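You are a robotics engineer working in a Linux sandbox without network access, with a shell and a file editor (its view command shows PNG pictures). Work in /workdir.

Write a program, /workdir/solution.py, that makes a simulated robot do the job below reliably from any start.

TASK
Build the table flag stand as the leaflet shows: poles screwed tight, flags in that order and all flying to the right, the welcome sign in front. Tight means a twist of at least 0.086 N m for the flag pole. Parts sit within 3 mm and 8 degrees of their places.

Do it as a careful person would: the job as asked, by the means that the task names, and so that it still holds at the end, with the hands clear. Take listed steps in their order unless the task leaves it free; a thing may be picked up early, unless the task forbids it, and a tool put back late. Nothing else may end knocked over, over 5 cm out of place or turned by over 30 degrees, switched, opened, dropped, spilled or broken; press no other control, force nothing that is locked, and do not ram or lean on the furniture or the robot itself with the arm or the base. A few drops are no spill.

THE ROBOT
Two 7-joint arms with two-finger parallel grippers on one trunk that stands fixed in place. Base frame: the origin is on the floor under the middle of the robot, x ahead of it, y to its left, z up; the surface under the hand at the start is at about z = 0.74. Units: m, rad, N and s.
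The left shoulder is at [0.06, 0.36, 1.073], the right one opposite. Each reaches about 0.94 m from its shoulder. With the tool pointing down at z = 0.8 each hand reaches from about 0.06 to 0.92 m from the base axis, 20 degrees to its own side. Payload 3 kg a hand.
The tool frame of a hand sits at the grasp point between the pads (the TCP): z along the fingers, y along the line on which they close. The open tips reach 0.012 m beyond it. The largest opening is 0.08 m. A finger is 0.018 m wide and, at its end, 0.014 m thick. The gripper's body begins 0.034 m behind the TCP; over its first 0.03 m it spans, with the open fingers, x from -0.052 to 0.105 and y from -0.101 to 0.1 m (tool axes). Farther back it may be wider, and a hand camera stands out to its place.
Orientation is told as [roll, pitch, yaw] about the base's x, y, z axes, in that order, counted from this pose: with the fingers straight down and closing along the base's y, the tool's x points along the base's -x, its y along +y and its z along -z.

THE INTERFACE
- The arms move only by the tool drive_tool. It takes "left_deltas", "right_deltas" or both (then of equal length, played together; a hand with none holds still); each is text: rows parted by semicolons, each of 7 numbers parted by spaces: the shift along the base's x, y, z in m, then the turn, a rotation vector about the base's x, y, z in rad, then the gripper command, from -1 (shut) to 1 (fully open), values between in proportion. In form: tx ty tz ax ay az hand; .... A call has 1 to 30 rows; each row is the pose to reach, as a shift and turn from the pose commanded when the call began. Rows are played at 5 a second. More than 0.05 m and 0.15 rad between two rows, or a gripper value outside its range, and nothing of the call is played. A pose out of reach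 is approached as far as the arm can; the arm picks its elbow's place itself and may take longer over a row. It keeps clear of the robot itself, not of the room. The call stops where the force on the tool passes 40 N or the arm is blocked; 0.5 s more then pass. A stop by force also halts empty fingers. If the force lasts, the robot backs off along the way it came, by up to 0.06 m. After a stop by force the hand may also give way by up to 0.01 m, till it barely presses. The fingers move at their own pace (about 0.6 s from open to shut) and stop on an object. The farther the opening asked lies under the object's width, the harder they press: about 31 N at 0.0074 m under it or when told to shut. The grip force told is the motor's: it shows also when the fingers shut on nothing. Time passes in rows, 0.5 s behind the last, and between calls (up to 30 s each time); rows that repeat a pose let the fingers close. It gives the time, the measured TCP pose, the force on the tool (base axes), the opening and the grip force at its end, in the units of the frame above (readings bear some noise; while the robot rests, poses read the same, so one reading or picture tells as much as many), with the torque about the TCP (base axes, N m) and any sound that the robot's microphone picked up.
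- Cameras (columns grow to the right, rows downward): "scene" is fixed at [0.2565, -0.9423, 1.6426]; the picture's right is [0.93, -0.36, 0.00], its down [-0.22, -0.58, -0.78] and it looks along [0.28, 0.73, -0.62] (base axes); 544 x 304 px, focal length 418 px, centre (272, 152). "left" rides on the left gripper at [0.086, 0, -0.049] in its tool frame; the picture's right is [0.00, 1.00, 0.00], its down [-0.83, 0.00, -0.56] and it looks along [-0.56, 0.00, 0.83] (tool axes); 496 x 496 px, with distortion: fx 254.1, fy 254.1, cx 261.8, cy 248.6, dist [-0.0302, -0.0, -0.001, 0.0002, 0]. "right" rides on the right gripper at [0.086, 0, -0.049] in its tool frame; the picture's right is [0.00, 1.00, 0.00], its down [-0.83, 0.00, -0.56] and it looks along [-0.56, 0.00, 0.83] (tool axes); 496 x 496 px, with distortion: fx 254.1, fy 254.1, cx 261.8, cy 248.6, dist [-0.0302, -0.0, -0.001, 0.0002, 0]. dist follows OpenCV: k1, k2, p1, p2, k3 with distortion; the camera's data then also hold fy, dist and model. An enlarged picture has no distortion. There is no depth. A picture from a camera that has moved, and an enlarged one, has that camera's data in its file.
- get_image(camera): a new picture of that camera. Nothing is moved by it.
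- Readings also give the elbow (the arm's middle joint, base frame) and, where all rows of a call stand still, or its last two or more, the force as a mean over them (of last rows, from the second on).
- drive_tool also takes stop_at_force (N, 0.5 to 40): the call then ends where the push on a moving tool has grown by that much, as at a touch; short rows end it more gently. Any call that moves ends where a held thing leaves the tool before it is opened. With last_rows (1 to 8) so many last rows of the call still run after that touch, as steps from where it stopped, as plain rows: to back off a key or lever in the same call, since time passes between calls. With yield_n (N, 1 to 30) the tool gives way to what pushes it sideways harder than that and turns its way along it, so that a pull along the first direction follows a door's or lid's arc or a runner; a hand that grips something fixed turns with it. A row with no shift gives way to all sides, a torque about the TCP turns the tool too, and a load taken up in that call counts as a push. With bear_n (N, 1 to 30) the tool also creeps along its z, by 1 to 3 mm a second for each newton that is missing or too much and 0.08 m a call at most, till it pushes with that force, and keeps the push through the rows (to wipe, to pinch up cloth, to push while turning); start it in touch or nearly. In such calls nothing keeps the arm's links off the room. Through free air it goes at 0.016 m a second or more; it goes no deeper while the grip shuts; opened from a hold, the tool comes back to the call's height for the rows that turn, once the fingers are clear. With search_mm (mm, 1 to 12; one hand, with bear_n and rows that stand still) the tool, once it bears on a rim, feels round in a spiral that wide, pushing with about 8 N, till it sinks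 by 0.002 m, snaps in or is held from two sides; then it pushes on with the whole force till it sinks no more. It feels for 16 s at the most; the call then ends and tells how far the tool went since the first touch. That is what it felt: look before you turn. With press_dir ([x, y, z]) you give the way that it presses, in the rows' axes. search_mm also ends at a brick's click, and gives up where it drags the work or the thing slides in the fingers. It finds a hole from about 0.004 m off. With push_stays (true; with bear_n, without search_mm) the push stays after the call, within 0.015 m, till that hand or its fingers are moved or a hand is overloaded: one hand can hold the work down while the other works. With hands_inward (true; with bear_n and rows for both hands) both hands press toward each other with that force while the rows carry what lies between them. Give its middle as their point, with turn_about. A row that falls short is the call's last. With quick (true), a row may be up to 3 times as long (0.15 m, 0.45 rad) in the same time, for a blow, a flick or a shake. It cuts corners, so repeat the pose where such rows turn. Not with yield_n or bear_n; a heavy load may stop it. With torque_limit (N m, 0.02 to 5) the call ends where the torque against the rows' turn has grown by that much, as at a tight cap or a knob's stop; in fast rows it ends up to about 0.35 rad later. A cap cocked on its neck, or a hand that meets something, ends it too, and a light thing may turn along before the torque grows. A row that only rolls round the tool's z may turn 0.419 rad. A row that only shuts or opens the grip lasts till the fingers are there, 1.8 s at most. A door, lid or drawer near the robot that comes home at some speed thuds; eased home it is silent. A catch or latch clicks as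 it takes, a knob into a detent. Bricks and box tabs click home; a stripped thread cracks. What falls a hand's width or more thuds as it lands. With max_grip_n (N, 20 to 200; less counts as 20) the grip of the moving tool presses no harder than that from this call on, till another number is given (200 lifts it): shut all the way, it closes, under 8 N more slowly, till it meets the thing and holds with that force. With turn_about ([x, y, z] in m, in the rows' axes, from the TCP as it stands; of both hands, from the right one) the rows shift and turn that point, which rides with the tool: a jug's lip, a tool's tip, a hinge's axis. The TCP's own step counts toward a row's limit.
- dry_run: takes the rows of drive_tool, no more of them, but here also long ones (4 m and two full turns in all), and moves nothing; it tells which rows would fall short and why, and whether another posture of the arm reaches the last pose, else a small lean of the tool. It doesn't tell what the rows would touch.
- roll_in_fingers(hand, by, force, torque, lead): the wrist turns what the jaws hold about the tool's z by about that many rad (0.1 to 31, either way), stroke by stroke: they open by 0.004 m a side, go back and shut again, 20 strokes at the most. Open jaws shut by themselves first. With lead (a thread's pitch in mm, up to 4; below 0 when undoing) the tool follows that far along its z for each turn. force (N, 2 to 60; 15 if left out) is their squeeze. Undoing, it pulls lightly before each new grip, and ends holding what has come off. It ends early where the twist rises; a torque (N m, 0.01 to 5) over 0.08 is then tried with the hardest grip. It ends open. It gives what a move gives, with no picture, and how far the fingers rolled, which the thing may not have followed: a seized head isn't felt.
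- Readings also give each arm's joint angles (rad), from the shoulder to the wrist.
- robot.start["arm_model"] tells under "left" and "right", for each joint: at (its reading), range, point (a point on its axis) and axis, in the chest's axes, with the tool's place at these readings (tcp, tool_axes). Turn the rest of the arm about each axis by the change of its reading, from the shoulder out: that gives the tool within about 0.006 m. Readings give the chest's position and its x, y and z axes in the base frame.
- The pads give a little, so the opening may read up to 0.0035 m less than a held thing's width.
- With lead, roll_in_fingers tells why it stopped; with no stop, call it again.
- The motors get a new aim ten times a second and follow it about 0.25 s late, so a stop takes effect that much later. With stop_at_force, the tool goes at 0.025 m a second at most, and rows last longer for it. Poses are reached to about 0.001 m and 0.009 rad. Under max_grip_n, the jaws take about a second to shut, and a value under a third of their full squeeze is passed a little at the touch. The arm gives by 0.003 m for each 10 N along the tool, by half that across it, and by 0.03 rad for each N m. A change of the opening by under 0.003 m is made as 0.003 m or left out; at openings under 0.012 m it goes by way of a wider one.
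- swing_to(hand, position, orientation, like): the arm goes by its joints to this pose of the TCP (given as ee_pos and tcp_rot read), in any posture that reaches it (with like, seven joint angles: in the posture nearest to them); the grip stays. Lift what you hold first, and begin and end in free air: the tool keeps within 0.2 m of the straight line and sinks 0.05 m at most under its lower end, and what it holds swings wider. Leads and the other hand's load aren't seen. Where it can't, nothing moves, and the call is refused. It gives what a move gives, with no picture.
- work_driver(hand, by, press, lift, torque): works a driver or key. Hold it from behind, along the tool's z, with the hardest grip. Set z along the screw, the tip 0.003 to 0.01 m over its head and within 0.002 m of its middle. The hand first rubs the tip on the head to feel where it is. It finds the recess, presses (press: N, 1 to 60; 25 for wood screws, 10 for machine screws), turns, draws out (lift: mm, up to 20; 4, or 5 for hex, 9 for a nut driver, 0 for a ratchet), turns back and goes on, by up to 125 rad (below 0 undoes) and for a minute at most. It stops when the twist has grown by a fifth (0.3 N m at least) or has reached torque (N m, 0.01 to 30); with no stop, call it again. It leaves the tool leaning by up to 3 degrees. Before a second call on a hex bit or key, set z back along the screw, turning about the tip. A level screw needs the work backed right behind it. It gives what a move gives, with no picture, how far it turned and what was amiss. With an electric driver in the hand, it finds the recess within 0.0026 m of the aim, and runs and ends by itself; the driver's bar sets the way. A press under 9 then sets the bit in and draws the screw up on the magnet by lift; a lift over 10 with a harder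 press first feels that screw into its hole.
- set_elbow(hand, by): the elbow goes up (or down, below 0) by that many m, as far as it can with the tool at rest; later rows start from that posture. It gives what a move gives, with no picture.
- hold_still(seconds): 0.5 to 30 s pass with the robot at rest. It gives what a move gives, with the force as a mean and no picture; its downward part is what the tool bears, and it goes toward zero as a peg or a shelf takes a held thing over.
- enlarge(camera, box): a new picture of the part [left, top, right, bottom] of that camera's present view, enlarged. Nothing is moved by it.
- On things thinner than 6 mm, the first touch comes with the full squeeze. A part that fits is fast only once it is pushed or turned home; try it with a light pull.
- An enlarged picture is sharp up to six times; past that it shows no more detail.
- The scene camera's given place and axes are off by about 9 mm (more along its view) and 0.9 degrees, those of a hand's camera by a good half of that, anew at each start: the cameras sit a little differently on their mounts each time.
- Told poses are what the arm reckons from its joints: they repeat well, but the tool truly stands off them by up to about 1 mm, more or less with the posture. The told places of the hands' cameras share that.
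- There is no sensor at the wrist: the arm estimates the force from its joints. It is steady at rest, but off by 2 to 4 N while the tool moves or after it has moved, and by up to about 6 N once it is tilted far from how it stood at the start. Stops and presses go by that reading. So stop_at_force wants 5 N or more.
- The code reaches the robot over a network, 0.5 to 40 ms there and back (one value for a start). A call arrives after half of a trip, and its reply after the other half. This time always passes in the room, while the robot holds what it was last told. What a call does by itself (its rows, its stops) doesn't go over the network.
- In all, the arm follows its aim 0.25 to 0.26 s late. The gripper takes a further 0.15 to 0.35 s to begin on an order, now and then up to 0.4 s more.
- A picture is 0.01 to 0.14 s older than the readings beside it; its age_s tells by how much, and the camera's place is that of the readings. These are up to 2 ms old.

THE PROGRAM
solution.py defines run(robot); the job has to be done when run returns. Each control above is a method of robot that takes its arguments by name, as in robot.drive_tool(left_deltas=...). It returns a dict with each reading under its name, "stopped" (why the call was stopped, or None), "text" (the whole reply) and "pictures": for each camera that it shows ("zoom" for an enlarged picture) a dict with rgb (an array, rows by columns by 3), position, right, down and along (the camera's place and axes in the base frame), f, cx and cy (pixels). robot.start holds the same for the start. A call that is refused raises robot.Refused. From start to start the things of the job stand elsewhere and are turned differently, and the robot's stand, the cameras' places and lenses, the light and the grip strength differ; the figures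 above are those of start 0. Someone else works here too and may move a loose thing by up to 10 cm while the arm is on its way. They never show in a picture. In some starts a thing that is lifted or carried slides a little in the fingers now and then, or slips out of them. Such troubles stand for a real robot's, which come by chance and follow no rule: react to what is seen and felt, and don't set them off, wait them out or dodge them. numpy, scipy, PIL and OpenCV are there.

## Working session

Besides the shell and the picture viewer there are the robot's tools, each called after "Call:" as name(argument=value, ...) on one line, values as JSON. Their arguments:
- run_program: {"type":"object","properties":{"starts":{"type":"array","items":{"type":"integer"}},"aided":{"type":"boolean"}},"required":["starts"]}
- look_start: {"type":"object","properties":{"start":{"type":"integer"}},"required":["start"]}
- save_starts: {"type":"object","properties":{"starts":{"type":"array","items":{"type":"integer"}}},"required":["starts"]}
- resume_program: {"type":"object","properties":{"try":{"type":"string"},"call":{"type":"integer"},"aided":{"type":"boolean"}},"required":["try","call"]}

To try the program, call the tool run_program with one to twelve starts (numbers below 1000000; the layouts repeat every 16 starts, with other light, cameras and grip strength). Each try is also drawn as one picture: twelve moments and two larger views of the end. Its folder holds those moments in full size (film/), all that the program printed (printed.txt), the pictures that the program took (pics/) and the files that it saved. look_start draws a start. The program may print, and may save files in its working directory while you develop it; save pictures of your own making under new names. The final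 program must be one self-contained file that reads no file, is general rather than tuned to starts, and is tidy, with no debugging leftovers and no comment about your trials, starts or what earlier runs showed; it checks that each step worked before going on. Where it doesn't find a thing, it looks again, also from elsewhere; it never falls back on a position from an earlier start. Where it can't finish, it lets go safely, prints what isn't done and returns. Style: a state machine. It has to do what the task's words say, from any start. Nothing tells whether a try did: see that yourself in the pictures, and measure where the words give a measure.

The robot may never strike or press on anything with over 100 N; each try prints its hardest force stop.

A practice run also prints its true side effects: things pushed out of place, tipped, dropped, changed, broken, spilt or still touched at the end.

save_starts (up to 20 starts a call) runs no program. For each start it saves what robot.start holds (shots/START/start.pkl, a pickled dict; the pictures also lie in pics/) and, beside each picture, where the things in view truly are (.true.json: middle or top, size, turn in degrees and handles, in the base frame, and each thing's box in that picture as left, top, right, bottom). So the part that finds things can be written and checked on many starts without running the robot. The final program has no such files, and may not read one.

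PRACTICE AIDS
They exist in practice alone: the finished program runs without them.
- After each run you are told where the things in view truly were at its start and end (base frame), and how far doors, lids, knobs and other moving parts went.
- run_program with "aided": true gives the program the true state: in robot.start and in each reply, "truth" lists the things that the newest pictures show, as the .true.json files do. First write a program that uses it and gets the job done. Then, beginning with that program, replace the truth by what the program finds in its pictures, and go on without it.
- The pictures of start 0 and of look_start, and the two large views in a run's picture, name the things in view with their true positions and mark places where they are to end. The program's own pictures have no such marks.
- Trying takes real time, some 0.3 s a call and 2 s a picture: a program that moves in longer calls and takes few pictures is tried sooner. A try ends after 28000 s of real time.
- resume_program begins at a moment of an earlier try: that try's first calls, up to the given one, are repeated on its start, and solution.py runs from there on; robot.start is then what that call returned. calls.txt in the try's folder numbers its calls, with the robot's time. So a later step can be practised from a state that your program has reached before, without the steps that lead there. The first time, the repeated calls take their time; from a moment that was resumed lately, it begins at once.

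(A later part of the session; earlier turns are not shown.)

Call:
run_program(starts=[0,1,2,3,5,7,8,9,10,11,13,14], aided=true)

```text
start 0: the program ran to its end; ended at 329 s after 193 calls; force stops 0; side effects: none; picture: runs/036_start0/film.png
truly, at the start (base frame, m): weighted flag base middle [0.588, 0.048, 0.764], turned -87.0 degrees; rosette middle [0.802, 0.139, 0.744], turned 99.0 degrees; table flag middle [0.893, -0.121, 0.784], turned -98.0 degrees; ball finial middle [0.62, -0.326, 0.755], turned 144.0 degrees; rosette middle [0.727, 0.231, 0.744], turned -109.0 degrees; table flag middle [0.853, -0.116, 0.784], turned -98.0 degrees; ball finial middle [0.691, 0.068, 0.755], turned 54.0 degrees; rosette middle [0.801, 0.243, 0.744], turned -117.0 degrees; table flag middle [0.814, -0.111, 0.784], turned -98.0 degrees; ball finial middle [0.795, 0.073, 0.755], turned -69.0 degrees; rosette middle [0.778, -0.284, 0.744], turned 23.0 degrees; table flag middle [0.774, -0.105, 0.784], turned -98.0 degrees; ball finial middle [0.704, -0.292, 0.755], turned 58.0 degrees; welcome sign middle [0.729, -0.104, 0.764], turned -98.0 degrees; flag pole middle [0.651, 0.403, 0.839], turned 76.0 degrees; flag pole middle [0.719, 0.386, 0.839], turned 76.0 degrees
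truly, at the end (base frame, m): weighted flag base middle [0.588, 0.048, 0.764], turned -87.0 degrees; rosette middle [0.599, -0.001, 0.774], turned 101.0 degrees; table flag middle [0.893, -0.121, 0.784], turned -98.0 degrees; ball finial middle [0.62, -0.326, 0.755], turned 144.0 degrees; rosette middle [0.593, 0.099, 0.774], turned -123.0 degrees; table flag middle [0.853, -0.116, 0.784], turned -98.0 degrees; ball finial middle [0.691, 0.063, 0.748], turned 4.0 degrees; rosette middle [0.588, 0.199, 0.774], turned -114.0 degrees; table flag middle [0.814, -0.111, 0.784], turned -98.0 degrees; ball finial middle [0.795, 0.073, 0.755], turned -69.0 degrees; rosette middle [0.605, -0.101, 0.774], turned 25.0 degrees; table flag middle [0.774, -0.105, 0.784], turned -98.0 degrees; ball finial middle [0.41, 0.001, 0.755], turned 163.0 degrees; welcome sign middle [0.729, -0.104, 0.764], turned -98.0 degrees; flag pole middle [0.651, 0.403, 0.839], turned 76.0 degrees; flag pole middle [0.719, 0.386, 0.839], turned 76.0 degrees
                                                                                                                                                                                                                                                                                                                                                                                                                                                                                                                                                                                                                                                                                                                                                                                                                                                                                                                                                                                                                                                                                                                                                                                                                                                                                                                                                                                                           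                                                                                                                                                                                                                                                                                                                                                                                                                                                                                                                                                                                                                                                                                                                                                                                                                                                                                                                                                                                                                                                                                                     
SUM 193 4 w407 ['192 PUT_DOWN finial: the part has slipped out of the right hand']

start 1: the program ran to its end; ended at 1169 s after 386 calls; force stops 0; side effects: none; picture: runs/036_start1/film.png
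truly, at the start (base frame, m): weighted flag base middle [0.615, 0.15, 0.764], turned -90.0 degrees; rosette middle [0.753, 0.022, 0.744], turned 142.0 degrees; table flag middle [0.842, -0.154, 0.784], turned -89.0 degrees; ball finial middle [0.802, 0.086, 0.755], turned 179.0 degrees; rosette middle [0.815, 0.216, 0.744], turned -113.0 degrees; table flag middle [0.802, -0.155, 0.784], turned -89.0 degrees; ball finial middle [0.547, -0.095, 0.755], turned -16.0 degrees; rosette middle [0.747, 0.233, 0.744], turned 34.0 degrees; table flag middle [0.762, -0.155, 0.784], turned -89.0 degrees; ball finial middle [0.498, 0.045, 0.755], turned -53.0 degrees; rosette middle [0.715, 0.095, 0.744], turned -42.0 degrees; table flag middle [0.722, -0.155, 0.784], turned -89.0 degrees; ball finial middle [0.5, -0.074, 0.755], turned -2.0 degrees; welcome sign middle [0.677, -0.161, 0.764], turned -89.0 degrees; flag pole middle [0.74, 0.482, 0.839], turned 89.0 degrees; flag pole middle [0.81, 0.48, 0.839], turned 89.0 degrees
truly, at the end (base frame, m): weighted flag base middle [0.615, 0.15, 0.764], turned -90.0 degrees; rosette middle [0.623, 0.001, 0.774], turned -128.0 degrees; table flag middle [0.842, -0.154, 0.784], turned -89.0 degrees; ball finial middle [0.41, 0.0, 0.755], turned -105.0 degrees; rosette middle [0.624, 0.2, 0.774], turned 172.0 degrees; table flag middle [0.802, -0.155, 0.784], turned -89.0 degrees; ball finial middle [0.547, -0.095, 0.755], turned -16.0 degrees; rosette middle [0.623, 0.3, 0.774], turned 158.0 degrees; table flag middle [0.762, -0.155, 0.784], turned -89.0 degrees; ball finial middle [0.498, 0.045, 0.755], turned -53.0 degrees; rosette middle [0.623, 0.101, 0.774], turned 93.0 degrees; table flag middle [0.722, -0.155, 0.784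], turned -89.0 degrees; ball finial middle [0.5, -0.074, 0.755], turned -2.0 degrees; welcome sign middle [0.677, -0.161, 0.764], turned -89.0 degrees; flag pole middle [0.623, 0.0, 0.871], turned 48.0 degrees; flag pole middle [0.821, 0.462, 0.848], turned 66.0 degrees
                                                                                                                                                                                                                                                                                                                                                                                                                                                                                                                                                                                                                                                                                                                                                                                                                                                                                                                                                                                                                                                                                                                                                                                                                                                                                                                                                                                                                                                                                                                                                                                                                                                                                                                                                                                                                                                                                                                                                                                                                                                                                                                                                                                                                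                                                                                                                                                                 
SUM 386 7 w1523 ['132 FIT rosette: the part has slipped out of the left hand', '316 FIT pole: the pole does not run down its thread', '344 MEND pole', '385 FIT pole: the part has slipped out of the left hand']

start 2: the program ran to its end; ended at 286 s after 172 calls; force stops 0; side effects: none; picture: runs/036_start2/film.png
truly, at the start (base frame, m): weighted flag base middle [0.565, 0.05, 0.764], turned -90.0 degrees; rosette middle [0.789, -0.08, 0.744], turned 72.0 degrees; table flag middle [0.676, -0.258, 0.784], turned -94.0 degrees; ball finial middle [0.648, -0.007, 0.755], turned 20.0 degrees; rosette middle [0.44, 0.037, 0.744], turned -108.0 degrees; table flag middle [0.636, -0.255, 0.784], turned -94.0 degrees; ball finial middle [0.756, 0.088, 0.755], turned 100.0 degrees; rosette middle [0.721, 0.026, 0.744], turned -145.0 degrees; table flag middle [0.596, -0.253, 0.784], turned -94.0 degrees; ball finial middle [0.444, -0.08, 0.755], turned 151.0 degrees; rosette middle [0.647, 0.135, 0.744], turned 76.0 degrees; table flag middle [0.557, -0.25, 0.784], turned -94.0 degrees; ball finial middle [0.745, -0.381, 0.755], turned -72.0 degrees; welcome sign middle [0.511, -0.252, 0.764], turned -94.0 degrees; flag pole middle [0.576, 0.372, 0.839], turned 95.0 degrees; flag pole middle [0.646, 0.378, 0.839], turned 95.0 degrees
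truly, at the end (base frame, m): weighted flag base middle [0.565, 0.05, 0.764], turned -90.0 degrees; rosette middle [0.573, -0.099, 0.774], turned -18.0 degrees; table flag middle [0.676, -0.258, 0.784], turned -94.0 degrees; ball finial middle [0.648, -0.007, 0.755], turned 20.0 degrees; rosette middle [0.573, 0.101, 0.774], turned -138.0 degrees; table flag middle [0.636, -0.255, 0.784], turned -94.0 degrees; ball finial middle [0.76, 0.093, 0.748], turned 141.0 degrees; rosette middle [0.573, 0.001, 0.774], turned -54.0 degrees; table flag middle [0.596, -0.253, 0.784], turned -94.0 degrees; rosette middle [0.573, 0.2, 0.774], turned 46.0 degrees; table flag middle [0.557, -0.25, 0.784], turned -94.0 degrees; ball finial middle [0.745, -0.381, 0.755], turned -72.0 degrees; welcome sign middle [0.511, -0.252, 0.764], turned -94.0 degrees; flag pole middle [0.576, 0.372, 0.839], turned 95.0 degrees; flag pole middle [0.646, 0.378, 0.839], turned 95.0 degrees; flag pole middle [0.582, 0.303, 0.839], turned 95.0 degrees
                                                                                                                                                                                                                                                                                                                                                                                                                                                                                                                                                                                                                                                                                                                                                                                                                                                                                                                                                                                                                                                                                                                                                                                                                                                                                                                                                                                                                 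                                                                                                                                                                                                                                                                                                                                                                                                                                                                                                                                                                                                                                                                                                                                                                                                                                                                                                                                                                                                                                                                                                
SUM 172 4 w345 ['171 PUT_DOWN finial: the part has slipped out of the left hand']

start 3: the program ran to its end; ended at 1214 s after 482 calls; force stops 0; side effects: flag green is still touched; picture: runs/036_start3/film.png
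truly, at the start (base frame, m): weighted flag base middle [0.565, 0.05, 0.764], turned -90.0 degrees; rosette middle [0.479, -0.007, 0.744], turned -11.0 degrees; table flag middle [0.825, -0.207, 0.784], turned -92.0 degrees; ball finial middle [0.491, -0.393, 0.755], turned -67.0 degrees; rosette middle [0.456, 0.049, 0.744], turned -82.0 degrees; table flag middle [0.785, -0.206, 0.784], turned -92.0 degrees; ball finial middle [0.69, -0.054, 0.755], turned -81.0 degrees; rosette middle [0.719, 0.189, 0.744], turned 124.0 degrees; table flag middle [0.745, -0.204, 0.784], turned -92.0 degrees; ball finial middle [0.789, -0.348, 0.755], turned 88.0 degrees; rosette middle [0.736, -0.018, 0.744], turned -161.0 degrees; table flag middle [0.705, -0.203, 0.784], turned -92.0 degrees; ball finial middle [0.603, -0.361, 0.755], turned 157.0 degrees; welcome sign middle [0.66, -0.206, 0.764], turned -92.0 degrees; flag pole middle [0.729, 0.387, 0.839], turned 62.0 degrees; flag pole middle [0.791, 0.354, 0.839], turned 62.0 degrees
truly, at the end (base frame, m): weighted flag base middle [0.564, 0.051, 0.764], turned -90.0 degrees; rosette middle [0.573, 0.0, 0.774], turned 49.0 degrees; table flag middle [0.825, -0.207, 0.784], turned -92.0 degrees; ball finial middle [0.491, -0.393, 0.755], turned -67.0 degrees; rosette middle [0.572, 0.101, 0.774], turned -142.0 degrees; table flag middle [0.785, -0.206, 0.784], turned -92.0 degrees; ball finial middle [0.41, 0.0, 0.755], turned 25.0 degrees; rosette middle [0.573, 0.201, 0.774], turned -7.0 degrees; table flag middle [0.745, -0.204, 0.784], turned -92.0 degrees; ball finial middle [0.789, -0.348, 0.755], turned 88.0 degrees; rosette middle [0.572, -0.1, 0.774], turned -116.0 degrees; table flag middle [0.443, 0.069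, 0.798], turned -33.0 degrees; ball finial middle [0.603, -0.361, 0.755], turned 157.0 degrees; welcome sign middle [0.66, -0.206, 0.764], turned -92.0 degrees; flag pole middle [0.572, -0.099, 0.871], turned 30.0 degrees; flag pole middle [0.572, 0.201, 0.871], turned 13.0 degrees
                                                                                                                                                                                                                                                                                                                                                                                                                                                                                                                                                                                                                                                                                                                                                                                                                                                                                                                                                                                                                                                                                                                                                                                                                                                                                                                                                                                                                                                                                                                                                                                                                                                                                                                                                                                                                                                                                                                                                                                                                                                                                                                                                                                                    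                                                                                                                                  
SUM 482 8 w1588 ['158 FIT rosette: the part has slipped out of the left hand', '411 PUT_DOWN flag: the flag has shifted in the fingers', '446 PUT_DOWN flag: the flag has shifted in the fingers', '481 PUT_DOWN flag: the flag has shifted in the fingers']

start 5: the program ran to its end; ended at 525 s after 315 calls; force stops 0; side effects: none; picture: runs/036_start5/film.png
truly, at the start (base frame, m): weighted flag base middle [0.529, 0.207, 0.764], turned -99.0 degrees; rosette middle [0.651, 0.321, 0.744], turned 83.0 degrees; table flag middle [0.815, 0.03, 0.784], turned -81.0 degrees; ball finial middle [0.518, -0.094, 0.755], turned 101.0 degrees; rosette middle [0.755, 0.259, 0.744], turned 58.0 degrees; table flag middle [0.775, 0.024, 0.784], turned -81.0 degrees; ball finial middle [0.686, 0.149, 0.755], turned 94.0 degrees; rosette middle [0.756, 0.173, 0.744], turned 23.0 degrees; table flag middle [0.736, 0.019, 0.784], turned -81.0 degrees; ball finial middle [0.506, -0.045, 0.755], turned 150.0 degrees; rosette middle [0.816, -0.134, 0.744], turned 175.0 degrees; table flag middle [0.696, 0.013, 0.784], turned -81.0 degrees; ball finial middle [0.736, -0.141, 0.755], turned 37.0 degrees; welcome sign middle [0.653, 0.001, 0.764], turned -81.0 degrees; flag pole middle [0.643, 0.546, 0.839], turned 81.0 degrees; flag pole middle [0.712, 0.534, 0.839], turned 81.0 degrees
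truly, at the end (base frame, m): weighted flag base middle [0.529, 0.207, 0.764], turned -99.0 degrees; rosette middle [0.545, 0.256, 0.774], turned 74.0 degrees; table flag middle [0.815, 0.03, 0.784], turned -81.0 degrees; ball finial middle [0.518, -0.094, 0.755], turned 101.0 degrees; rosette middle [0.528, 0.157, 0.774], turned 103.0 degrees; table flag middle [0.775, 0.024, 0.784], turned -81.0 degrees; ball finial middle [0.409, -0.09, 0.755], turned 150.0 degrees; rosette middle [0.512, 0.058, 0.774], turned 88.0 degrees; table flag middle [0.736, 0.019, 0.784], turned -81.0 degrees; ball finial middle [0.383, 0.0, 0.755], turned 105.0 degrees; rosette middle [0.561, 0.354, 0.774], turned -137.0 degrees; table flag middle [0.696, 0.013, 0.784], turned -81.0 degrees; ball finial middle [0.736, -0.141, 0.755], turned 37.0 degrees; welcome sign middle [0.653, 0.001, 0.764], turned -81.0 degrees; flag pole middle [0.644, 0.546, 0.839], turned 66.0 degrees; flag pole middle [0.712, 0.534, 0.839], turned 81.0 degrees
                                                                                                                                                                                                                                                                                                                                                                                                                                                                                                                                                                                                                                                                                                                                                                                                                                                                                                                                                                                                                                                                                                                                                                                                                                                                                                                                                                                                                   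                                                                                                                                                                                                                                                                                                                                                                                                                                                                                                                                                                                                                                                                                                                                                                                                                                                                                                                                                                   
SUM 315 4 w620 ['226 PUT_DOWN finial: the left arm did not arrive (it fell short)', '261 PUT_DOWN finial: the finial has shifted in the fingers', '314 FIT pole: the part has slipped out of the left hand']

start 7: the program ran to its end; ended at 298 s after 175 calls; force stops 0; side effects: none; picture: runs/036_start7/film.png
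truly, at the start (base frame, m): weighted flag base middle [0.623, 0.214, 0.764], turned -89.0 degrees; rosette middle [0.572, 0.587, 0.744], turned -50.0 degrees; table flag middle [0.858, -0.062, 0.784], turned -88.0 degrees; ball finial middle [0.565, -0.147, 0.755], turned -61.0 degrees; rosette middle [0.718, 0.198, 0.744], turned -115.0 degrees; table flag middle [0.818, -0.064, 0.784], turned -88.0 degrees; ball finial middle [0.543, 0.006, 0.755], turned 44.0 degrees; rosette middle [0.813, 0.128, 0.744], turned 60.0 degrees; table flag middle [0.778, -0.065, 0.784], turned -88.0 degrees; ball finial middle [0.638, -0.05, 0.755], turned 146.0 degrees; rosette middle [0.494, 0.375, 0.744], turned 93.0 degrees; table flag middle [0.738, -0.067, 0.784], turned -88.0 degrees; ball finial middle [0.777, -0.205, 0.755], turned -171.0 degrees; welcome sign middle [0.693, -0.074, 0.764], turned -88.0 degrees; flag pole middle [0.655, 0.525, 0.839], turned 90.0 degrees; flag pole middle [0.725, 0.525, 0.839], turned 90.0 degrees
truly, at the end (base frame, m): weighted flag base middle [0.623, 0.214, 0.764], turned -89.0 degrees; rosette middle [0.628, 0.365, 0.774], turned -94.0 degrees; table flag middle [0.858, -0.062, 0.784], turned -88.0 degrees; ball finial middle [0.565, -0.147, 0.755], turned -61.0 degrees; rosette middle [0.635, 0.065, 0.774], turned 8.0 degrees; table flag middle [0.818, -0.064, 0.784], turned -88.0 degrees; ball finial middle [0.543, 0.006, 0.755], turned 44.0 degrees; rosette middle [0.632, 0.165, 0.774], turned 31.0 degrees; table flag middle [0.778, -0.065, 0.784], turned -88.0 degrees; ball finial middle [0.629, -0.102, 0.748], turned -73.0 degrees; rosette middle [0.63, 0.265, 0.774], turned 64.0 degrees; table flag middle [0.738, -0.067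, 0.784], turned -88.0 degrees; ball finial middle [0.777, -0.205, 0.755], turned -171.0 degrees; welcome sign middle [0.693, -0.074, 0.764], turned -88.0 degrees; flag pole middle [0.655, 0.525, 0.839], turned 90.0 degrees; flag pole middle [0.725, 0.525, 0.839], turned 90.0 degrees
                                                                                                                                                                                                                                                                                                                                                                                                                                                                                                                                                                                                                                                                                                                                                                                                                                                                                                                                                                                                                                                                                                                                                                                                                                                                                                                                                                                                                                                                                                                                                                                                                                                                                                                                                                                                                                                                                                                                                                                                                                                                                                                                                                                                   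                                                                                                                                                                                                                                                                                                             
SUM 175 4 w350 ['174 PUT_DOWN finial: the part has slipped out of the right hand']

start 8: the program ran to its end; ended at 441 s after 267 calls; force stops 0; side effects: none; picture: runs/036_start8/film.png
truly, at the start (base frame, m): weighted flag base middle [0.565, 0.1, 0.764], turned -90.0 degrees; rosette middle [0.699, 0.16, 0.744], turned -140.0 degrees; table flag middle [0.821, -0.168, 0.784], turned -92.0 degrees; ball finial middle [0.361, 0.008, 0.755], turned -153.0 degrees; rosette middle [0.476, -0.011, 0.744], turned -75.0 degrees; table flag middle [0.781, -0.167, 0.784], turned -92.0 degrees; ball finial middle [0.709, 0.071, 0.755], turned 173.0 degrees; rosette middle [0.756, -0.003, 0.744], turned -84.0 degrees; table flag middle [0.741, -0.165, 0.784], turned -92.0 degrees; ball finial middle [0.475, -0.06, 0.755], turned 43.0 degrees; rosette middle [0.68, -0.047, 0.744], turned -122.0 degrees; table flag middle [0.701, -0.164, 0.784], turned -92.0 degrees; ball finial middle [0.629, -0.272, 0.755], turned -147.0 degrees; welcome sign middle [0.656, -0.168, 0.764], turned -92.0 degrees; flag pole middle [0.563, 0.473, 0.839], turned 50.0 degrees; flag pole middle [0.617, 0.429, 0.839], turned 50.0 degrees
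truly, at the end (base frame, m): weighted flag base middle [0.565, 0.1, 0.764], turned -90.0 degrees; rosette middle [0.573, 0.25, 0.774], turned -173.0 degrees; table flag middle [0.821, -0.168, 0.784], turned -92.0 degrees; ball finial middle [0.361, 0.008, 0.755], turned -153.0 degrees; rosette middle [0.573, 0.15, 0.774], turned -53.0 degrees; table flag middle [0.781, -0.167, 0.784], turned -92.0 degrees; ball finial middle [0.441, 0.03, 0.755], turned -36.0 degrees; rosette middle [0.573, 0.05, 0.774], turned -97.0 degrees; table flag middle [0.741, -0.165, 0.784], turned -92.0 degrees; ball finial middle [0.475, -0.06, 0.755], turned 43.0 degrees; rosette middle [0.573, -0.051, 0.774], turned -129.0 degrees; table flag middle [0.701, -0.164, 0.784], turned -92.0 degrees; ball finial middle [0.629, -0.272, 0.755], turned -147.0 degrees; welcome sign middle [0.656, -0.168, 0.764], turned -92.0 degrees; flag pole middle [0.563, 0.473, 0.839], turned 50.0 degrees; flag pole middle [0.617, 0.429, 0.839], turned 50.0 degrees
                                                                                                                                                                                                                                                                                                                                                                                                                                                                                                                                                                                                                                                                                                                                                                                                                                                                                                                                                                                                                                                                                                                                                                                                                                                                                                                                                                                                            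                                                                                                                                                                                                                                                                                                                                                                                                                                                                                                                                                                                                                                                                                                                                                                                                                                                                                                                                                                               
SUM 267 4 w514 ['111 FIT rosette: the part has slipped out of the left hand', '171 FIT rosette: the part has slipped out of the left hand', '266 TAKE pole: the part has slipped out of the left hand']

start 9: the program ran to its end; ended at 1496 s after 611 calls; force stops 0; side effects: flag yellow is still touched; picture: runs/036_start9/film.png
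truly, at the start (base frame, m): weighted flag base middle [0.648, 0.109, 0.764], turned -85.0 degrees; rosette middle [0.79, 0.37, 0.744], turned -143.0 degrees; table flag middle [0.8, -0.179, 0.784], turned -89.0 degrees; ball finial middle [0.673, -0.291, 0.755], turned 56.0 degrees; rosette middle [0.485, 0.034, 0.744], turned -149.0 degrees; table flag middle [0.76, -0.18, 0.784], turned -89.0 degrees; ball finial middle [0.742, -0.061, 0.755], turned -174.0 degrees; rosette middle [0.789, 0.203, 0.744], turned 160.0 degrees; table flag middle [0.72, -0.18, 0.784], turned -89.0 degrees; ball finial middle [0.464, -0.144, 0.755], turned 98.0 degrees; rosette middle [0.798, -0.002, 0.744], turned -10.0 degrees; table flag middle [0.68, -0.181, 0.784], turned -89.0 degrees; ball finial middle [0.604, -0.288, 0.755], turned -162.0 degrees; welcome sign middle [0.635, -0.187, 0.764], turned -89.0 degrees; flag pole middle [0.622, 0.424, 0.839], turned 92.0 degrees; flag pole middle [0.692, 0.426, 0.839], turned 92.0 degrees
truly, at the end (base frame, m): weighted flag base middle [0.647, 0.11, 0.764], turned -85.0 degrees; rosette middle [0.642, 0.261, 0.774], turned -16.0 degrees; table flag middle [0.8, -0.18, 0.784], turned -89.0 degrees; ball finial middle [0.673, -0.291, 0.755], turned 56.0 degrees; rosette middle [0.67, -0.039, 0.774], turned -173.0 degrees; table flag middle [0.655, 0.12, 0.967], turned -85.0 degrees; ball finial middle [0.41, 0.001, 0.755], turned -171.0 degrees; rosette middle [0.66, 0.061, 0.774], turned -105.0 degrees; table flag middle [0.664, 0.021, 0.922], turned -85.0 degrees; ball finial middle [0.464, -0.144, 0.755], turned 98.0 degrees; rosette middle [0.651, 0.161, 0.774], turned -77.0 degrees; table flag middle [0.673, -0.078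, 0.922], turned -85.0 degrees; ball finial middle [0.604, -0.288, 0.755], turned -162.0 degrees; welcome sign middle [0.635, -0.187, 0.764], turned -89.0 degrees; flag pole middle [0.67, -0.038, 0.871], turned 38.0 degrees; flag pole middle [0.641, 0.26, 0.871], turned 68.0 degrees
                                                                                                                                                                                                                                                                                                                                                                                                                                                                                                                                                                                                                                                                                                                                                                                                                                                                                                                                                                                                                                                                                                                                                                                                                                                                                                                                                                                                                                                                                                                                                                                                                                                                                                                                                                                                                                                                                                                                                                                                                                                                                                                                                                                                    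                                                                                                                                                         
SUM 611 10 w1961 ['133 PUT_DOWN rosette: the part has slipped out of the right hand', '486 TAKE flag: a flag is not where it was expected', '566 FIT flag: the flag sticks on its post', '610 FIT flag: the flag sticks on its post']

start 10: the program ran to its end; ended at 1705 s after 696 calls; force stops 0; side effects: flag red is still touched; picture: runs/036_start10/film.png
truly, at the start (base frame, m): weighted flag base middle [0.423, -0.127, 0.764], turned 101.0 degrees; rosette middle [0.825, 0.021, 0.744], turned 102.0 degrees; table flag middle [0.812, -0.25, 0.784], turned -92.0 degrees; ball finial middle [0.623, -0.383, 0.755], turned -107.0 degrees; rosette middle [0.731, 0.425, 0.744], turned -57.0 degrees; table flag middle [0.772, -0.248, 0.784], turned -92.0 degrees; ball finial middle [0.898, -0.117, 0.755], turned 120.0 degrees; rosette middle [0.589, 0.215, 0.744], turned 47.0 degrees; table flag middle [0.732, -0.246, 0.784], turned -92.0 degrees; ball finial middle [0.669, -0.407, 0.755], turned 31.0 degrees; rosette middle [0.717, -0.028, 0.744], turned -71.0 degrees; table flag middle [0.692, -0.245, 0.784], turned -92.0 degrees; ball finial middle [0.527, -0.504, 0.755], turned -1.0 degrees; welcome sign middle [0.647, -0.248, 0.764], turned -92.0 degrees; flag pole middle [0.738, 0.272, 0.839], turned 81.0 degrees; flag pole middle [0.807, 0.261, 0.839], turned 81.0 degrees
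truly, at the end (base frame, m): weighted flag base middle [0.423, -0.127, 0.764], turned 101.0 degrees; rosette middle [0.445, -0.276, 0.774], turned 173.0 degrees; table flag middle [0.812, -0.25, 0.784], turned -92.0 degrees; rosette middle [0.425, -0.177, 0.774], turned -122.0 degrees; table flag middle [0.772, -0.248, 0.784], turned -92.0 degrees; ball finial middle [0.589, 0.001, 0.755], turned 15.0 degrees; rosette middle [0.405, -0.079, 0.774], turned -58.0 degrees; table flag middle [0.72, 0.002, 0.798], turned 4.0 degrees; rosette middle [0.386, 0.019, 0.774], turned -1.0 degrees; table flag middle [0.378, 0.057, 0.921], turned 101.0 degrees; welcome sign middle [0.647, -0.248, 0.764], turned -92.0 degrees; flag pole middle [0.386, 0.018, 0.871], turned 30.0 degrees; flag pole middle [0.444, -0.276, 0.871], turned 90.0 degrees; flag pole middle [0.405, -0.08, 0.871], turned -45.0 degrees; flag pole middle [0.425, -0.178, 0.871], turned -3.0 degrees; pole holder middle [0.767, 0.232, 0.755], turned -99.0 degrees
                                                                                                                                                                                                                                                                                                                                                                                                                                                                                                                                                                                                                                                                                                                                                                                                                                                                                                                                                                                                                                                                                                                                                                                                                                                                                                                                                                                                                 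                                                                                                                                                                                                                                                                                                                                                                                                                                                                                                                                                                                                                           
SUM 696 9 w2202 ['154 TAKE rosette: the part has slipped out of the left hand', '214 FIT rosette: the part has slipped out of the left hand', '348 TIGHTEN pole: there is no room to tighten a pole', '376 MEND pole', '429 TIGHTEN pole: there is no room to tighten a pole', '456 MEND pole', '508 TIGHTEN pole: there is no room to tighten a pole', '535 MEND pole', '625 PUT_DOWN flag: the flag has shifted in the fingers', '660 PUT_DOWN flag: the flag has shifted in the fingers', '695 PUT_DOWN flag: the flag has shifted in the fingers']

start 11: the program ran to its end; ended at 1197 s after 413 calls; force stops 0; side effects: none; picture: runs/036_start11/film.png
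truly, at the start (base frame, m): weighted flag base middle [0.56, 0.063, 0.764], turned -89.0 degrees; rosette middle [0.731, 0.229, 0.744], turned 168.0 degrees; table flag middle [0.822, -0.231, 0.784], turned -89.0 degrees; ball finial middle [0.636, -0.424, 0.755], turned 104.0 degrees; rosette middle [0.846, -0.048, 0.744], turned -87.0 degrees; table flag middle [0.782, -0.232, 0.784], turned -89.0 degrees; ball finial middle [0.522, -0.202, 0.755], turned -57.0 degrees; rosette middle [0.664, 0.102, 0.744], turned 152.0 degrees; table flag middle [0.742, -0.233, 0.784], turned -89.0 degrees; ball finial middle [0.475, -0.017, 0.755], turned 73.0 degrees; rosette middle [0.453, 0.089, 0.744], turned 102.0 degrees; table flag middle [0.702, -0.233, 0.784], turned -89.0 degrees; ball finial middle [0.644, -0.038, 0.755], turned -89.0 degrees; welcome sign middle [0.657, -0.24, 0.764], turned -89.0 degrees; flag pole middle [0.624, 0.392, 0.839], turned 84.0 degrees; flag pole middle [0.693, 0.385, 0.839], turned 84.0 degrees
truly, at the end (base frame, m): weighted flag base middle [0.559, 0.062, 0.764], turned -90.0 degrees; rosette middle [0.567, 0.111, 0.774], turned 143.0 degrees; table flag middle [0.822, -0.231, 0.784], turned -89.0 degrees; rosette middle [0.567, 0.212, 0.774], turned 154.0 degrees; table flag middle [0.782, -0.232, 0.784], turned -89.0 degrees; ball finial middle [0.381, 0.0, 0.755], turned 18.0 degrees; rosette middle [0.568, -0.089, 0.774], turned -83.0 degrees; table flag middle [0.742, -0.233, 0.784], turned -89.0 degrees; ball finial middle [0.475, -0.017, 0.755], turned 73.0 degrees; rosette middle [0.568, 0.012, 0.774], turned 53.0 degrees; table flag middle [0.612, -0.159, 0.761], turned -105.0 degrees; ball finial middle [0.44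, 0.06, 0.755], turned 1.0 degrees; welcome sign middle [0.657, -0.24, 0.764], turned -89.0 degrees; flag pole middle [0.568, -0.088, 0.871], turned 29.0 degrees; flag pole middle [0.567, 0.212, 0.871], turned 58.0 degrees; flag pole middle [0.568, 0.012, 0.871], turned -35.0 degrees
                                                                                                                                                                                                                                                                                                                                                                                                                                                                                                                                                                                                                                                                                                                                                                                                                                                                                                                                                                                                                                                                                                                                                                                                                                                                                                                                                                                                                                                                                                                                                                                                                                                                                                                                                                                                                                                                                                                                                                                                                                                                                                                                                                                                   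                                                                                                                                                                                                                                                                                                                   
SUM 413 8 w1540 ['412 FIT flag: the part has slipped out of the right hand']

start 13: the program ran to its end; ended at 1522 s after 679 calls; force stops 0; side effects: flag blue is still touched; picture: runs/036_start13/film.png
truly, at the start (base frame, m): weighted flag base middle [0.618, 0.259, 0.764], turned -93.0 degrees; rosette middle [0.725, 0.423, 0.744], turned 137.0 degrees; table flag middle [0.819, -0.022, 0.784], turned -93.0 degrees; ball finial middle [0.822, -0.178, 0.755], turned -148.0 degrees; rosette middle [0.866, 0.374, 0.744], turned -171.0 degrees; table flag middle [0.779, -0.02, 0.784], turned -93.0 degrees; ball finial middle [0.75, 0.095, 0.755], turned -85.0 degrees; rosette middle [0.746, 0.147, 0.744], turned -1.0 degrees; table flag middle [0.739, -0.018, 0.784], turned -93.0 degrees; rosette middle [0.78, 0.283, 0.744], turned -136.0 degrees; table flag middle [0.699, -0.016, 0.784], turned -93.0 degrees; ball finial middle [0.535, 0.084, 0.755], turned -11.0 degrees; welcome sign middle [0.653, -0.02, 0.764], turned -93.0 degrees; flag pole middle [0.564, 0.603, 0.839], turned 101.0 degrees; flag pole middle [0.633, 0.617, 0.839], turned 101.0 degrees; flag pole middle [0.577, 0.535, 0.839], turned 101.0 degrees
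truly, at the end (base frame, m): weighted flag base middle [0.619, 0.258, 0.764], turned -94.0 degrees; rosette middle [0.63, 0.307, 0.774], turned 109.0 degrees; table flag middle [0.648, 0.366, 0.973], turned -73.0 degrees; ball finial middle [0.822, -0.178, 0.755], turned -148.0 degrees; rosette middle [0.636, 0.408, 0.774], turned -56.0 degrees; table flag middle [0.628, 0.268, 0.921], turned -93.0 degrees; ball finial middle [0.41, -0.001, 0.755], turned -115.0 degrees; rosette middle [0.617, 0.108, 0.774], turned -20.0 degrees; table flag middle [0.621, 0.168, 0.922], turned -94.0 degrees; ball finial middle [0.501, 0.0, 0.755], turned 179.0 degrees; rosette middle [0.623, 0.208, 0.774], turned -141.0 degrees; table flag middle [0.616, 0.068, 0.921], turned -93.0 degrees; ball finial middle [0.535, 0.084, 0.755], turned -11.0 degrees; welcome sign middle [0.653, -0.019, 0.764], turned -93.0 degrees; flag pole middle [0.617, 0.108, 0.871], turned 51.0 degrees; flag pole middle [0.636, 0.407, 0.871], turned 34.0 degrees
                                                                                                                                                                                                                                                                                                                                                                                                                                                                                                                                                                                                                                                                                                                                                                                                                                                                                                                                                                                                                                                                                                                                                                                                                                                                                                                                                                                                              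                                                                                                                                                                                                                                                                                                                                                                                                                                                                                                                                                                                                                                                                                                                                                                                                                                                                                      
SUM 679 11 w1953 ['152 PUT_DOWN rosette: the part has slipped out of the left hand', '192 PUT_DOWN rosette: the part has slipped out of the left hand', '597 FIT flag: the flag sticks on its post', '637 FIT flag: the flag sticks on its post', '678 FIT flag: the flag sticks on its post']

start 14: the program ran to its end; ended at 1582 s after 669 calls; force stops 0; side effects: none; picture: runs/036_start14/film.png
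truly, at the start (base frame, m): weighted flag base middle [0.517, 0.092, 0.764], turned -21.0 degrees; rosette middle [0.518, 0.276, 0.744], turned 73.0 degrees; table flag middle [0.773, -0.125, 0.784], turned -91.0 degrees; ball finial middle [0.592, -0.24, 0.755], turned 111.0 degrees; rosette middle [0.711, 0.281, 0.744], turned 53.0 degrees; table flag middle [0.733, -0.125, 0.784], turned -91.0 degrees; ball finial middle [0.752, -0.002, 0.755], turned 6.0 degrees; rosette middle [0.639, 0.281, 0.744], turned 38.0 degrees; table flag middle [0.693, -0.125, 0.784], turned -91.0 degrees; ball finial middle [0.741, 0.082, 0.755], turned -93.0 degrees; rosette middle [0.802, 0.161, 0.744], turned 115.0 degrees; table flag middle [0.653, -0.124, 0.784], turned -91.0 degrees; ball finial middle [0.544, -0.121, 0.755], turned -33.0 degrees; welcome sign middle [0.608, -0.129, 0.764], turned -91.0 degrees; flag pole middle [0.626, 0.471, 0.839], turned 100.0 degrees; flag pole middle [0.694, 0.484, 0.839], turned 100.0 degrees
truly, at the end (base frame, m): weighted flag base middle [0.518, 0.091, 0.764], turned -22.0 degrees; rosette middle [0.567, 0.08, 0.774], turned 91.0 degrees; table flag middle [0.418, 0.14, 0.921], turned -20.0 degrees; ball finial middle [0.66, 0.044, 0.967], turned 168.0 degrees; rosette middle [0.382, 0.153, 0.774], turned 31.0 degrees; table flag middle [0.511, 0.102, 0.921], turned -21.0 degrees; ball finial middle [0.474, 0.117, 0.967], turned 13.0 degrees; rosette middle [0.475, 0.116, 0.774], turned -89.0 degrees; table flag middle [0.603, 0.064, 0.921], turned -24.0 degrees; ball finial middle [0.381, 0.154, 0.967], turned -43.0 degrees; rosette middle [0.661, 0.043, 0.774], turned 46.0 degrees; table flag middle [0.697, 0.029, 0.921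], turned -21.0 degrees; ball finial middle [0.567, 0.08, 0.967], turned 80.0 degrees; welcome sign middle [0.507, 0.063, 0.778], turned -22.0 degrees; flag pole middle [0.66, 0.043, 0.871], turned 50.0 degrees; flag pole middle [0.567, 0.08, 0.871], turned 108.0 degrees
                                                                                                                                                                                                                                                                                                                                                                                                                                                                                                                                                                                                                                                                                                                                                                                                                                                                                                                                                                                                                                                                                                                                                                                                                                                                                                                                                                                                                                                                                                                                                                                                                                                                                                                                                                                                                                                                                                                                                                                                                                                                                                                                                                                                                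                                                                                                                                                                                                                    
SUM 669 17 w2016 ['351 TIGHTEN pole: there is no room to tighten a pole', '379 MEND pole', '620 MEND sign', '620 MEND sign: no arm can take hold of the sign']
```

```bash
cd /workdir && for s in 0 1 2 3 5 7 8 9 10 11 13; do echo "--- $s"; grep -B3 "^!!.*slipped" runs/036_start$s/printed.txt | grep -v "^--" | cut -c1-175 | sed 's/stopped in row/row/; s/the part has slipped out of the//' | grep "^!!\|left the\|swing\|^==" ; done
```

```text
--- 0
== 191 PUT_DOWN t325 w400
  #192 drive r n12  p[690.5, 68.8, 1054.6] F[1.3, 0.7, -0.9] T[-0.07, 0.19, 0.05] op0.0 g24 row 11 (right hand): the held thing left the tool {'heard': 'thud'}
!! 192 PUT_DOWN:  right hand ['put_down', 'travel', 'swing_over', 'play', 'call']
--- 1
== 131 FIT t220 w268
  #132 drive l n13  p[810.5, 215.8, 1049.8] F[-0.3, 0.0, 0.0] T[0.16, 0.2, 0.06] op0.0 g18 row 12 (left hand): the held thing left the tool; {'heard': 'thud'}
!! 132 FIT:  left hand ['thread_on', 'line_up', 'travel', 'swing_over', 'play', 'call']
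== 384 FIT t1168 w1520
  #385 drive l n10  p[797.4, 478.1, 1029.5] F[1.0, -0.4, 1.0] T[0.28, 0.23, -0.1] op0.0 g15 row 4 (left hand): the held thing left the tool;  
!! 385 FIT:  left hand ['thread_on', 'line_up', 'travel', 'swing_over', 'play', 'call']
--- 2
== 170 PUT_DOWN t284 w341
  #171 drive l n12  p[755.1, 88.5, 891.1] F[1.3, 0.2, 0.2] T[-0.01, -0.17, -0.05] op0.0 g30 row 5 (left hand): the held thing left the tool;  
!! 171 PUT_DOWN:  left hand ['put_down', 'travel', 'swing_over', 'play', 'call']
--- 3
== 157 FIT t261 w307
  #158 drive l n13  p[719.1, 189.7, 871.7] F[1.5, 1.2, 1.0] T[-0.14, 0.23, -0.01] op0.0 g31 row 4 (left hand): the held thing left the tool;  
!! 158 FIT:  left hand ['thread_on', 'line_up', 'travel', 'swing_over', 'play', 'call']
--- 5
== 313 FIT t523 w617
  #314 drive l n10  p[643.4, 545.1, 1033.7] F[0.7, -1.4, 0.0] T[0.05, 0.1, -0.02] op0.0 g23 row 4 (left hand): the held thing left the tool;  
!! 314 FIT:  left hand ['thread_on', 'line_up', 'travel', 'swing_over', 'play', 'call']
--- 7
== 173 PUT_DOWN t294 w345
  #174 drive r n12  p[638.5, -49.7, 1007.0] F[-1.8, -1.2, 0.0] T[0.18, -0.15, 0.05] op0.0 g26 row 9 (right hand): the held thing left the tool; {'heard': 'thud'}
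!! 174 PUT_DOWN:  right hand ['put_down', 'travel', 'swing_over', 'play', 'call']
--- 8
== 110 FIT t182 w220
  #111 drive l n13  p[751.5, -0.4, 855.7] F[3.2, 2.7, 0.4] T[-0.15, 0.45, 0.07] op0.0 g19 row 4 (left hand): the held thing left the tool;  
!! 111 FIT:  left hand ['thread_on', 'line_up', 'travel', 'swing_over', 'play', 'call']
== 170 FIT t274 w328
  #171 drive l n13  p[475.7, -10.8, 923.8] F[2.1, 2.4, -2.6] T[-0.25, 0.32, 0.01] op0.0 g20 row 7 (left hand): the held thing left the tool;  
!! 171 FIT:  left hand ['thread_on', 'line_up', 'travel', 'swing_over', 'play', 'call']
  #266 drive l n6  p[518.0, 418.6, 953.8] F[1.1, 0.8, -1.4] T[-0.04, 0.29, 0.0] op0.0 g20 row 6 (left hand): the held thing left the tool;  
!! 266 TAKE:  left hand ['take', 'move', 'follow', 'play', 'call']
--- 9
== 131 PUT_DOWN t222 w262
  #133 swing r n1  p[410.2, 0.0, 1060.6] F[0.3, 0.5, -1.6] T[-0.03, -0.02, 0.04] op0.0 g18 stopped (right hand): the held thing left the tool; the comm {'heard': 'thud'}
!! 133 PUT_DOWN:  right hand ['put_down', 'travel', 'swing_over', 'swing_to', 'call']
--- 10
  #154 drive l n5  p[826.0, 21.5, 787.1] F[-0.7, 0.5, -0.3] T[-0.13, -0.19, -0.03] op0.0 g0 row 5 (left hand): the held thing left the tool;  
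!! 154 TAKE:  left hand ['take', 'move', 'follow', 'play', 'call']
== 213 FIT t355 w420
  #214 drive l n13  p[529.5, -0.6, 849.4] F[-0.7, 0.9, 0.6] T[-0.25, -0.16, -0.03] op2.0 g0 row 3 (left hand): the held thing left the tool;  
!! 214 FIT:  left hand ['thread_on', 'line_up', 'travel', 'swing_over', 'play', 'call']
--- 11
== 410 FIT t1193 w1532
  #412 swing r n1  p[638.0, -112.9, 1100.4] F[0.0, 0.3, -0.5] T[0.19, 0.13, -0.03] op0.0 g18 stopped (right hand): the held thing left the tool; the comm {'heard': 'thud'}
!! 412 FIT:  right hand ['thread_on', 'line_up', 'travel', 'swing_over', 'swing_to', 'call']
--- 13
== 151 PUT_DOWN t245 w291
  #152 drive l n14  p[865.3, 374.1, 1059.1] F[2.6, 0.3, 0.3] T[-0.19, 0.12, -0.03] op0.0 g27 row 12 (left hand): the held thing left the tool; {'heard': 'thud'}
!! 152 PUT_DOWN:  left hand ['put_down', 'travel', 'swing_over', 'play', 'call']
== 191 PUT_DOWN t303 w358
  #192 drive l n13  p[840.1, 372.0, 1060.8] F[1.6, -2.1, -0.3] T[0.27, 0.21, 0.17] op0.0 g28 row 13 (left hand): the held thing left the tool; {'heard': 'thud'}
!! 192 PUT_DOWN:  left hand ['put_down', 'travel', 'swing_over', 'play', 'call']
```

```bash
cd /workdir && cat > t27.py <<'E'
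import re,sys,glob
# load checks: first fit after a TAKE's last line / first fit in FIT or PUT_DOWN
for f in sorted(glob.glob('runs/%s_start*/printed.txt'%sys.argv[1])):
    kind=None; out=[]; st=None; n=0
    for l in open(f):
        m=re.match(r'== (\d+) (\w+) t(\d+) w\d+ ?(\w*)',l)
        if m:
            st=m[2]; n=0
            if st=='TAKE': kind=m[4]
        m=re.match(r'  fit_(\d+)_\d+ q([\d.]+) d\[(.*)\] r\[(.*)\]',l)
        if m and st in('FIT','PUT_DOWN'):
            n+=1
            if n==1:
                d=[float(x) for x in m[3].split()]; r=[float(x) for x in m[4].split()]
                out.append('%s:%s(%.1f,%.1f,%d)%s'%(m[1],kind[:3],d[0],d[2],r[1],'' if float(m[2])>.7 else 'q'+m[2]))
    print(f.split('/')[1][4:],*out)
E
python t27.py 036
```

```text
start0 089:ros(-0.2,0.1,-3) 110:ros(-0.0,-0.1,1) 133:ros(-0.1,0.1,-3) 153:ros(0.3,-0.2,2) 176:fin(0.1,-0.1,10)
start1 095:ros(-0.1,0.1,-13) 112:ros(-0.5,0.5,4) 175:ros(0.3,-0.2,10) 193:ros(0.3,-0.2,7) 213:fin(0.1,-0.2,10) 233:pol(0.8,-0.8,-1) 274:pol(0.5,-0.7,-2) 310:pol(1.7,-0.9,-17)
start10 091:ros(-0.1,0.1,1) 116:ros(-0.0,0.1,-1) 140:ros(0.0,-0.0,4) 198:ros(-0.5,0.8,-25) 256:ros(0.1,-0.2,6) 275:fin(0.1,-0.3,10) 296:pol(0.4,-0.2,2) 338:pol(0.4,-0.3,1) 416:pol(1.2,-0.5,-7) 499:pol(1.6,-0.8,-13) 577:gre(-0.0,-0.9,7) 600:gre(-0.1,-0.0,2) 625:red(-0.5,-1.6,62)q0.34 660:red(-0.1,-1.7,32)q0.36 695:red(-0.2,-1.6,36)q0.28
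start11 093:ros(-0.1,0.1,-2) 119:ros(-0.1,0.1,0) 140:ros(0.5,4.4,-9) 165:ros(0.6,-1.1,30) 187:ros(-0.0,0.0,-1) 210:fin(0.1,-0.2,9) 230:fin(0.1,-0.0,7) 254:pol(1.0,-0.6,-1) 293:pol(1.4,-2.0,1) 328:pol(1.3,-0.9,-2) 372:pol(0.1,-0.3,3)
start13 093:ros(0.1,-0.1,-8) 112:ros(0.1,-0.1,1) 132:ros(-0.2,0.1,0) 238:ros(-0.1,0.2,-3) 256:ros(0.3,3.3,-1) 277:fin(0.1,-0.2,13) 295:fin(0.1,-0.2,9) 315:pol(0.3,-0.4,3) 352:pol(0.3,-0.0,1) 401:pol(0.2,-0.4,1) 441:pol(-0.0,-0.2,2) 481:gre(-0.0,-1.0,15) 507:red(0.8,-0.4,-8) 531:yel(-0.0,0.0,0) 566:blu(0.1,-0.2,0) 589:blu(0.3,0.2,56) 633:blu(-0.3,0.5,45)q0.66 673:blu(0.4,-0.2,32)q0.55
start14 093:ros(0.4,-0.5,-4) 113:ros(0.4,-0.3,0) 139:ros(-0.2,0.2,0) 160:ros(-0.3,0.2,-6) 181:fin(0.1,-0.2,10) 199:fin(0.1,-0.2,11) 218:pol(0.9,0.3,-3) 261:pol(1.1,0.7,-4) 302:pol(0.6,-0.5,1) 341:pol(0.9,-0.7,-1) 424:gre(0.1,-1.5,10) 444:red(-0.1,0.1,-2) 469:yel(-0.0,-0.7,11) 490:blu(-0.4,-0.6,13)q0.67 511:fin(0.0,-0.1,5) 535:fin(0.0,-0.1,5) 560:fin(0.0,-0.0,3) 584:fin(0.0,-0.0,3) 610:sig(-1.2,-0.1,0)
start2 091:ros(-0.1,-0.0,4) 113:ros(0.1,-0.1,2) 133:ros(-0.2,0.1,7) 153:ros(0.2,-0.0,-3)
start3 091:ros(0.1,-0.2,1) 111:ros(-0.3,0.1,7) 136:ros(-0.4,0.3,5) 202:ros(-0.4,0.4,-2) 225:fin(0.1,-0.2,9) 248:pol(1.4,-0.8,-3) 286:pol(0.3,-1.2,-5) 325:pol(0.6,0.0,-3) 367:pol(0.2,-0.4,2) 411:gre(-0.3,-0.2,-3)q0.47 446:gre(0.0,0.3,3)q0.25 481:gre(-0.0,-0.0,0)q0.29
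start5 093:ros(0.0,-0.0,-3) 112:ros(0.2,4.2,7) 135:ros(0.1,-0.1,-3) 157:ros(-0.3,0.1,-8) 177:ros(0.1,0.3,-6) 202:fin(0.1,-0.2,8) 224:fin(0.1,-0.2,10) 261:fin(-0.2,-2.2,-26)q0.23 296:fin(0.0,-4.3,15)
start7 093:ros(-0.4,2.4,4) 113:ros(-0.2,0.1,6) 133:ros(-0.3,0.2,5) 152:ros(0.1,-0.0,-2)
start8 094:ros(0.1,-0.2,7) 155:ros(0.1,0.0,7) 212:ros(-0.3,0.2,3) 233:ros(0.3,-0.3,-3) 252:fin(0.1,-0.1,7)
start9 093:ros(0.9,-0.8,0) 112:ros(0.1,-0.2,-1) 179:ros(0.1,-0.1,4) 198:ros(-0.2,0.6,-20) 214:ros(0.1,-0.4,16) 241:fin(0.1,-0.1,9) 263:pol(0.2,-0.2,-4) 301:pol(1.0,-0.9,-12) 338:pol(1.2,-0.9,-11) 379:pol(1.1,-0.9,-13) 426:gre(0.2,0.1,-22) 450:red(0.0,-0.2,-2) 474:red(-0.1,0.0,3) 537:yel(-0.1,-0.1,1) 560:yel(2.0,-0.9,-20) 602:yel(2.0,-0.9,11)
```

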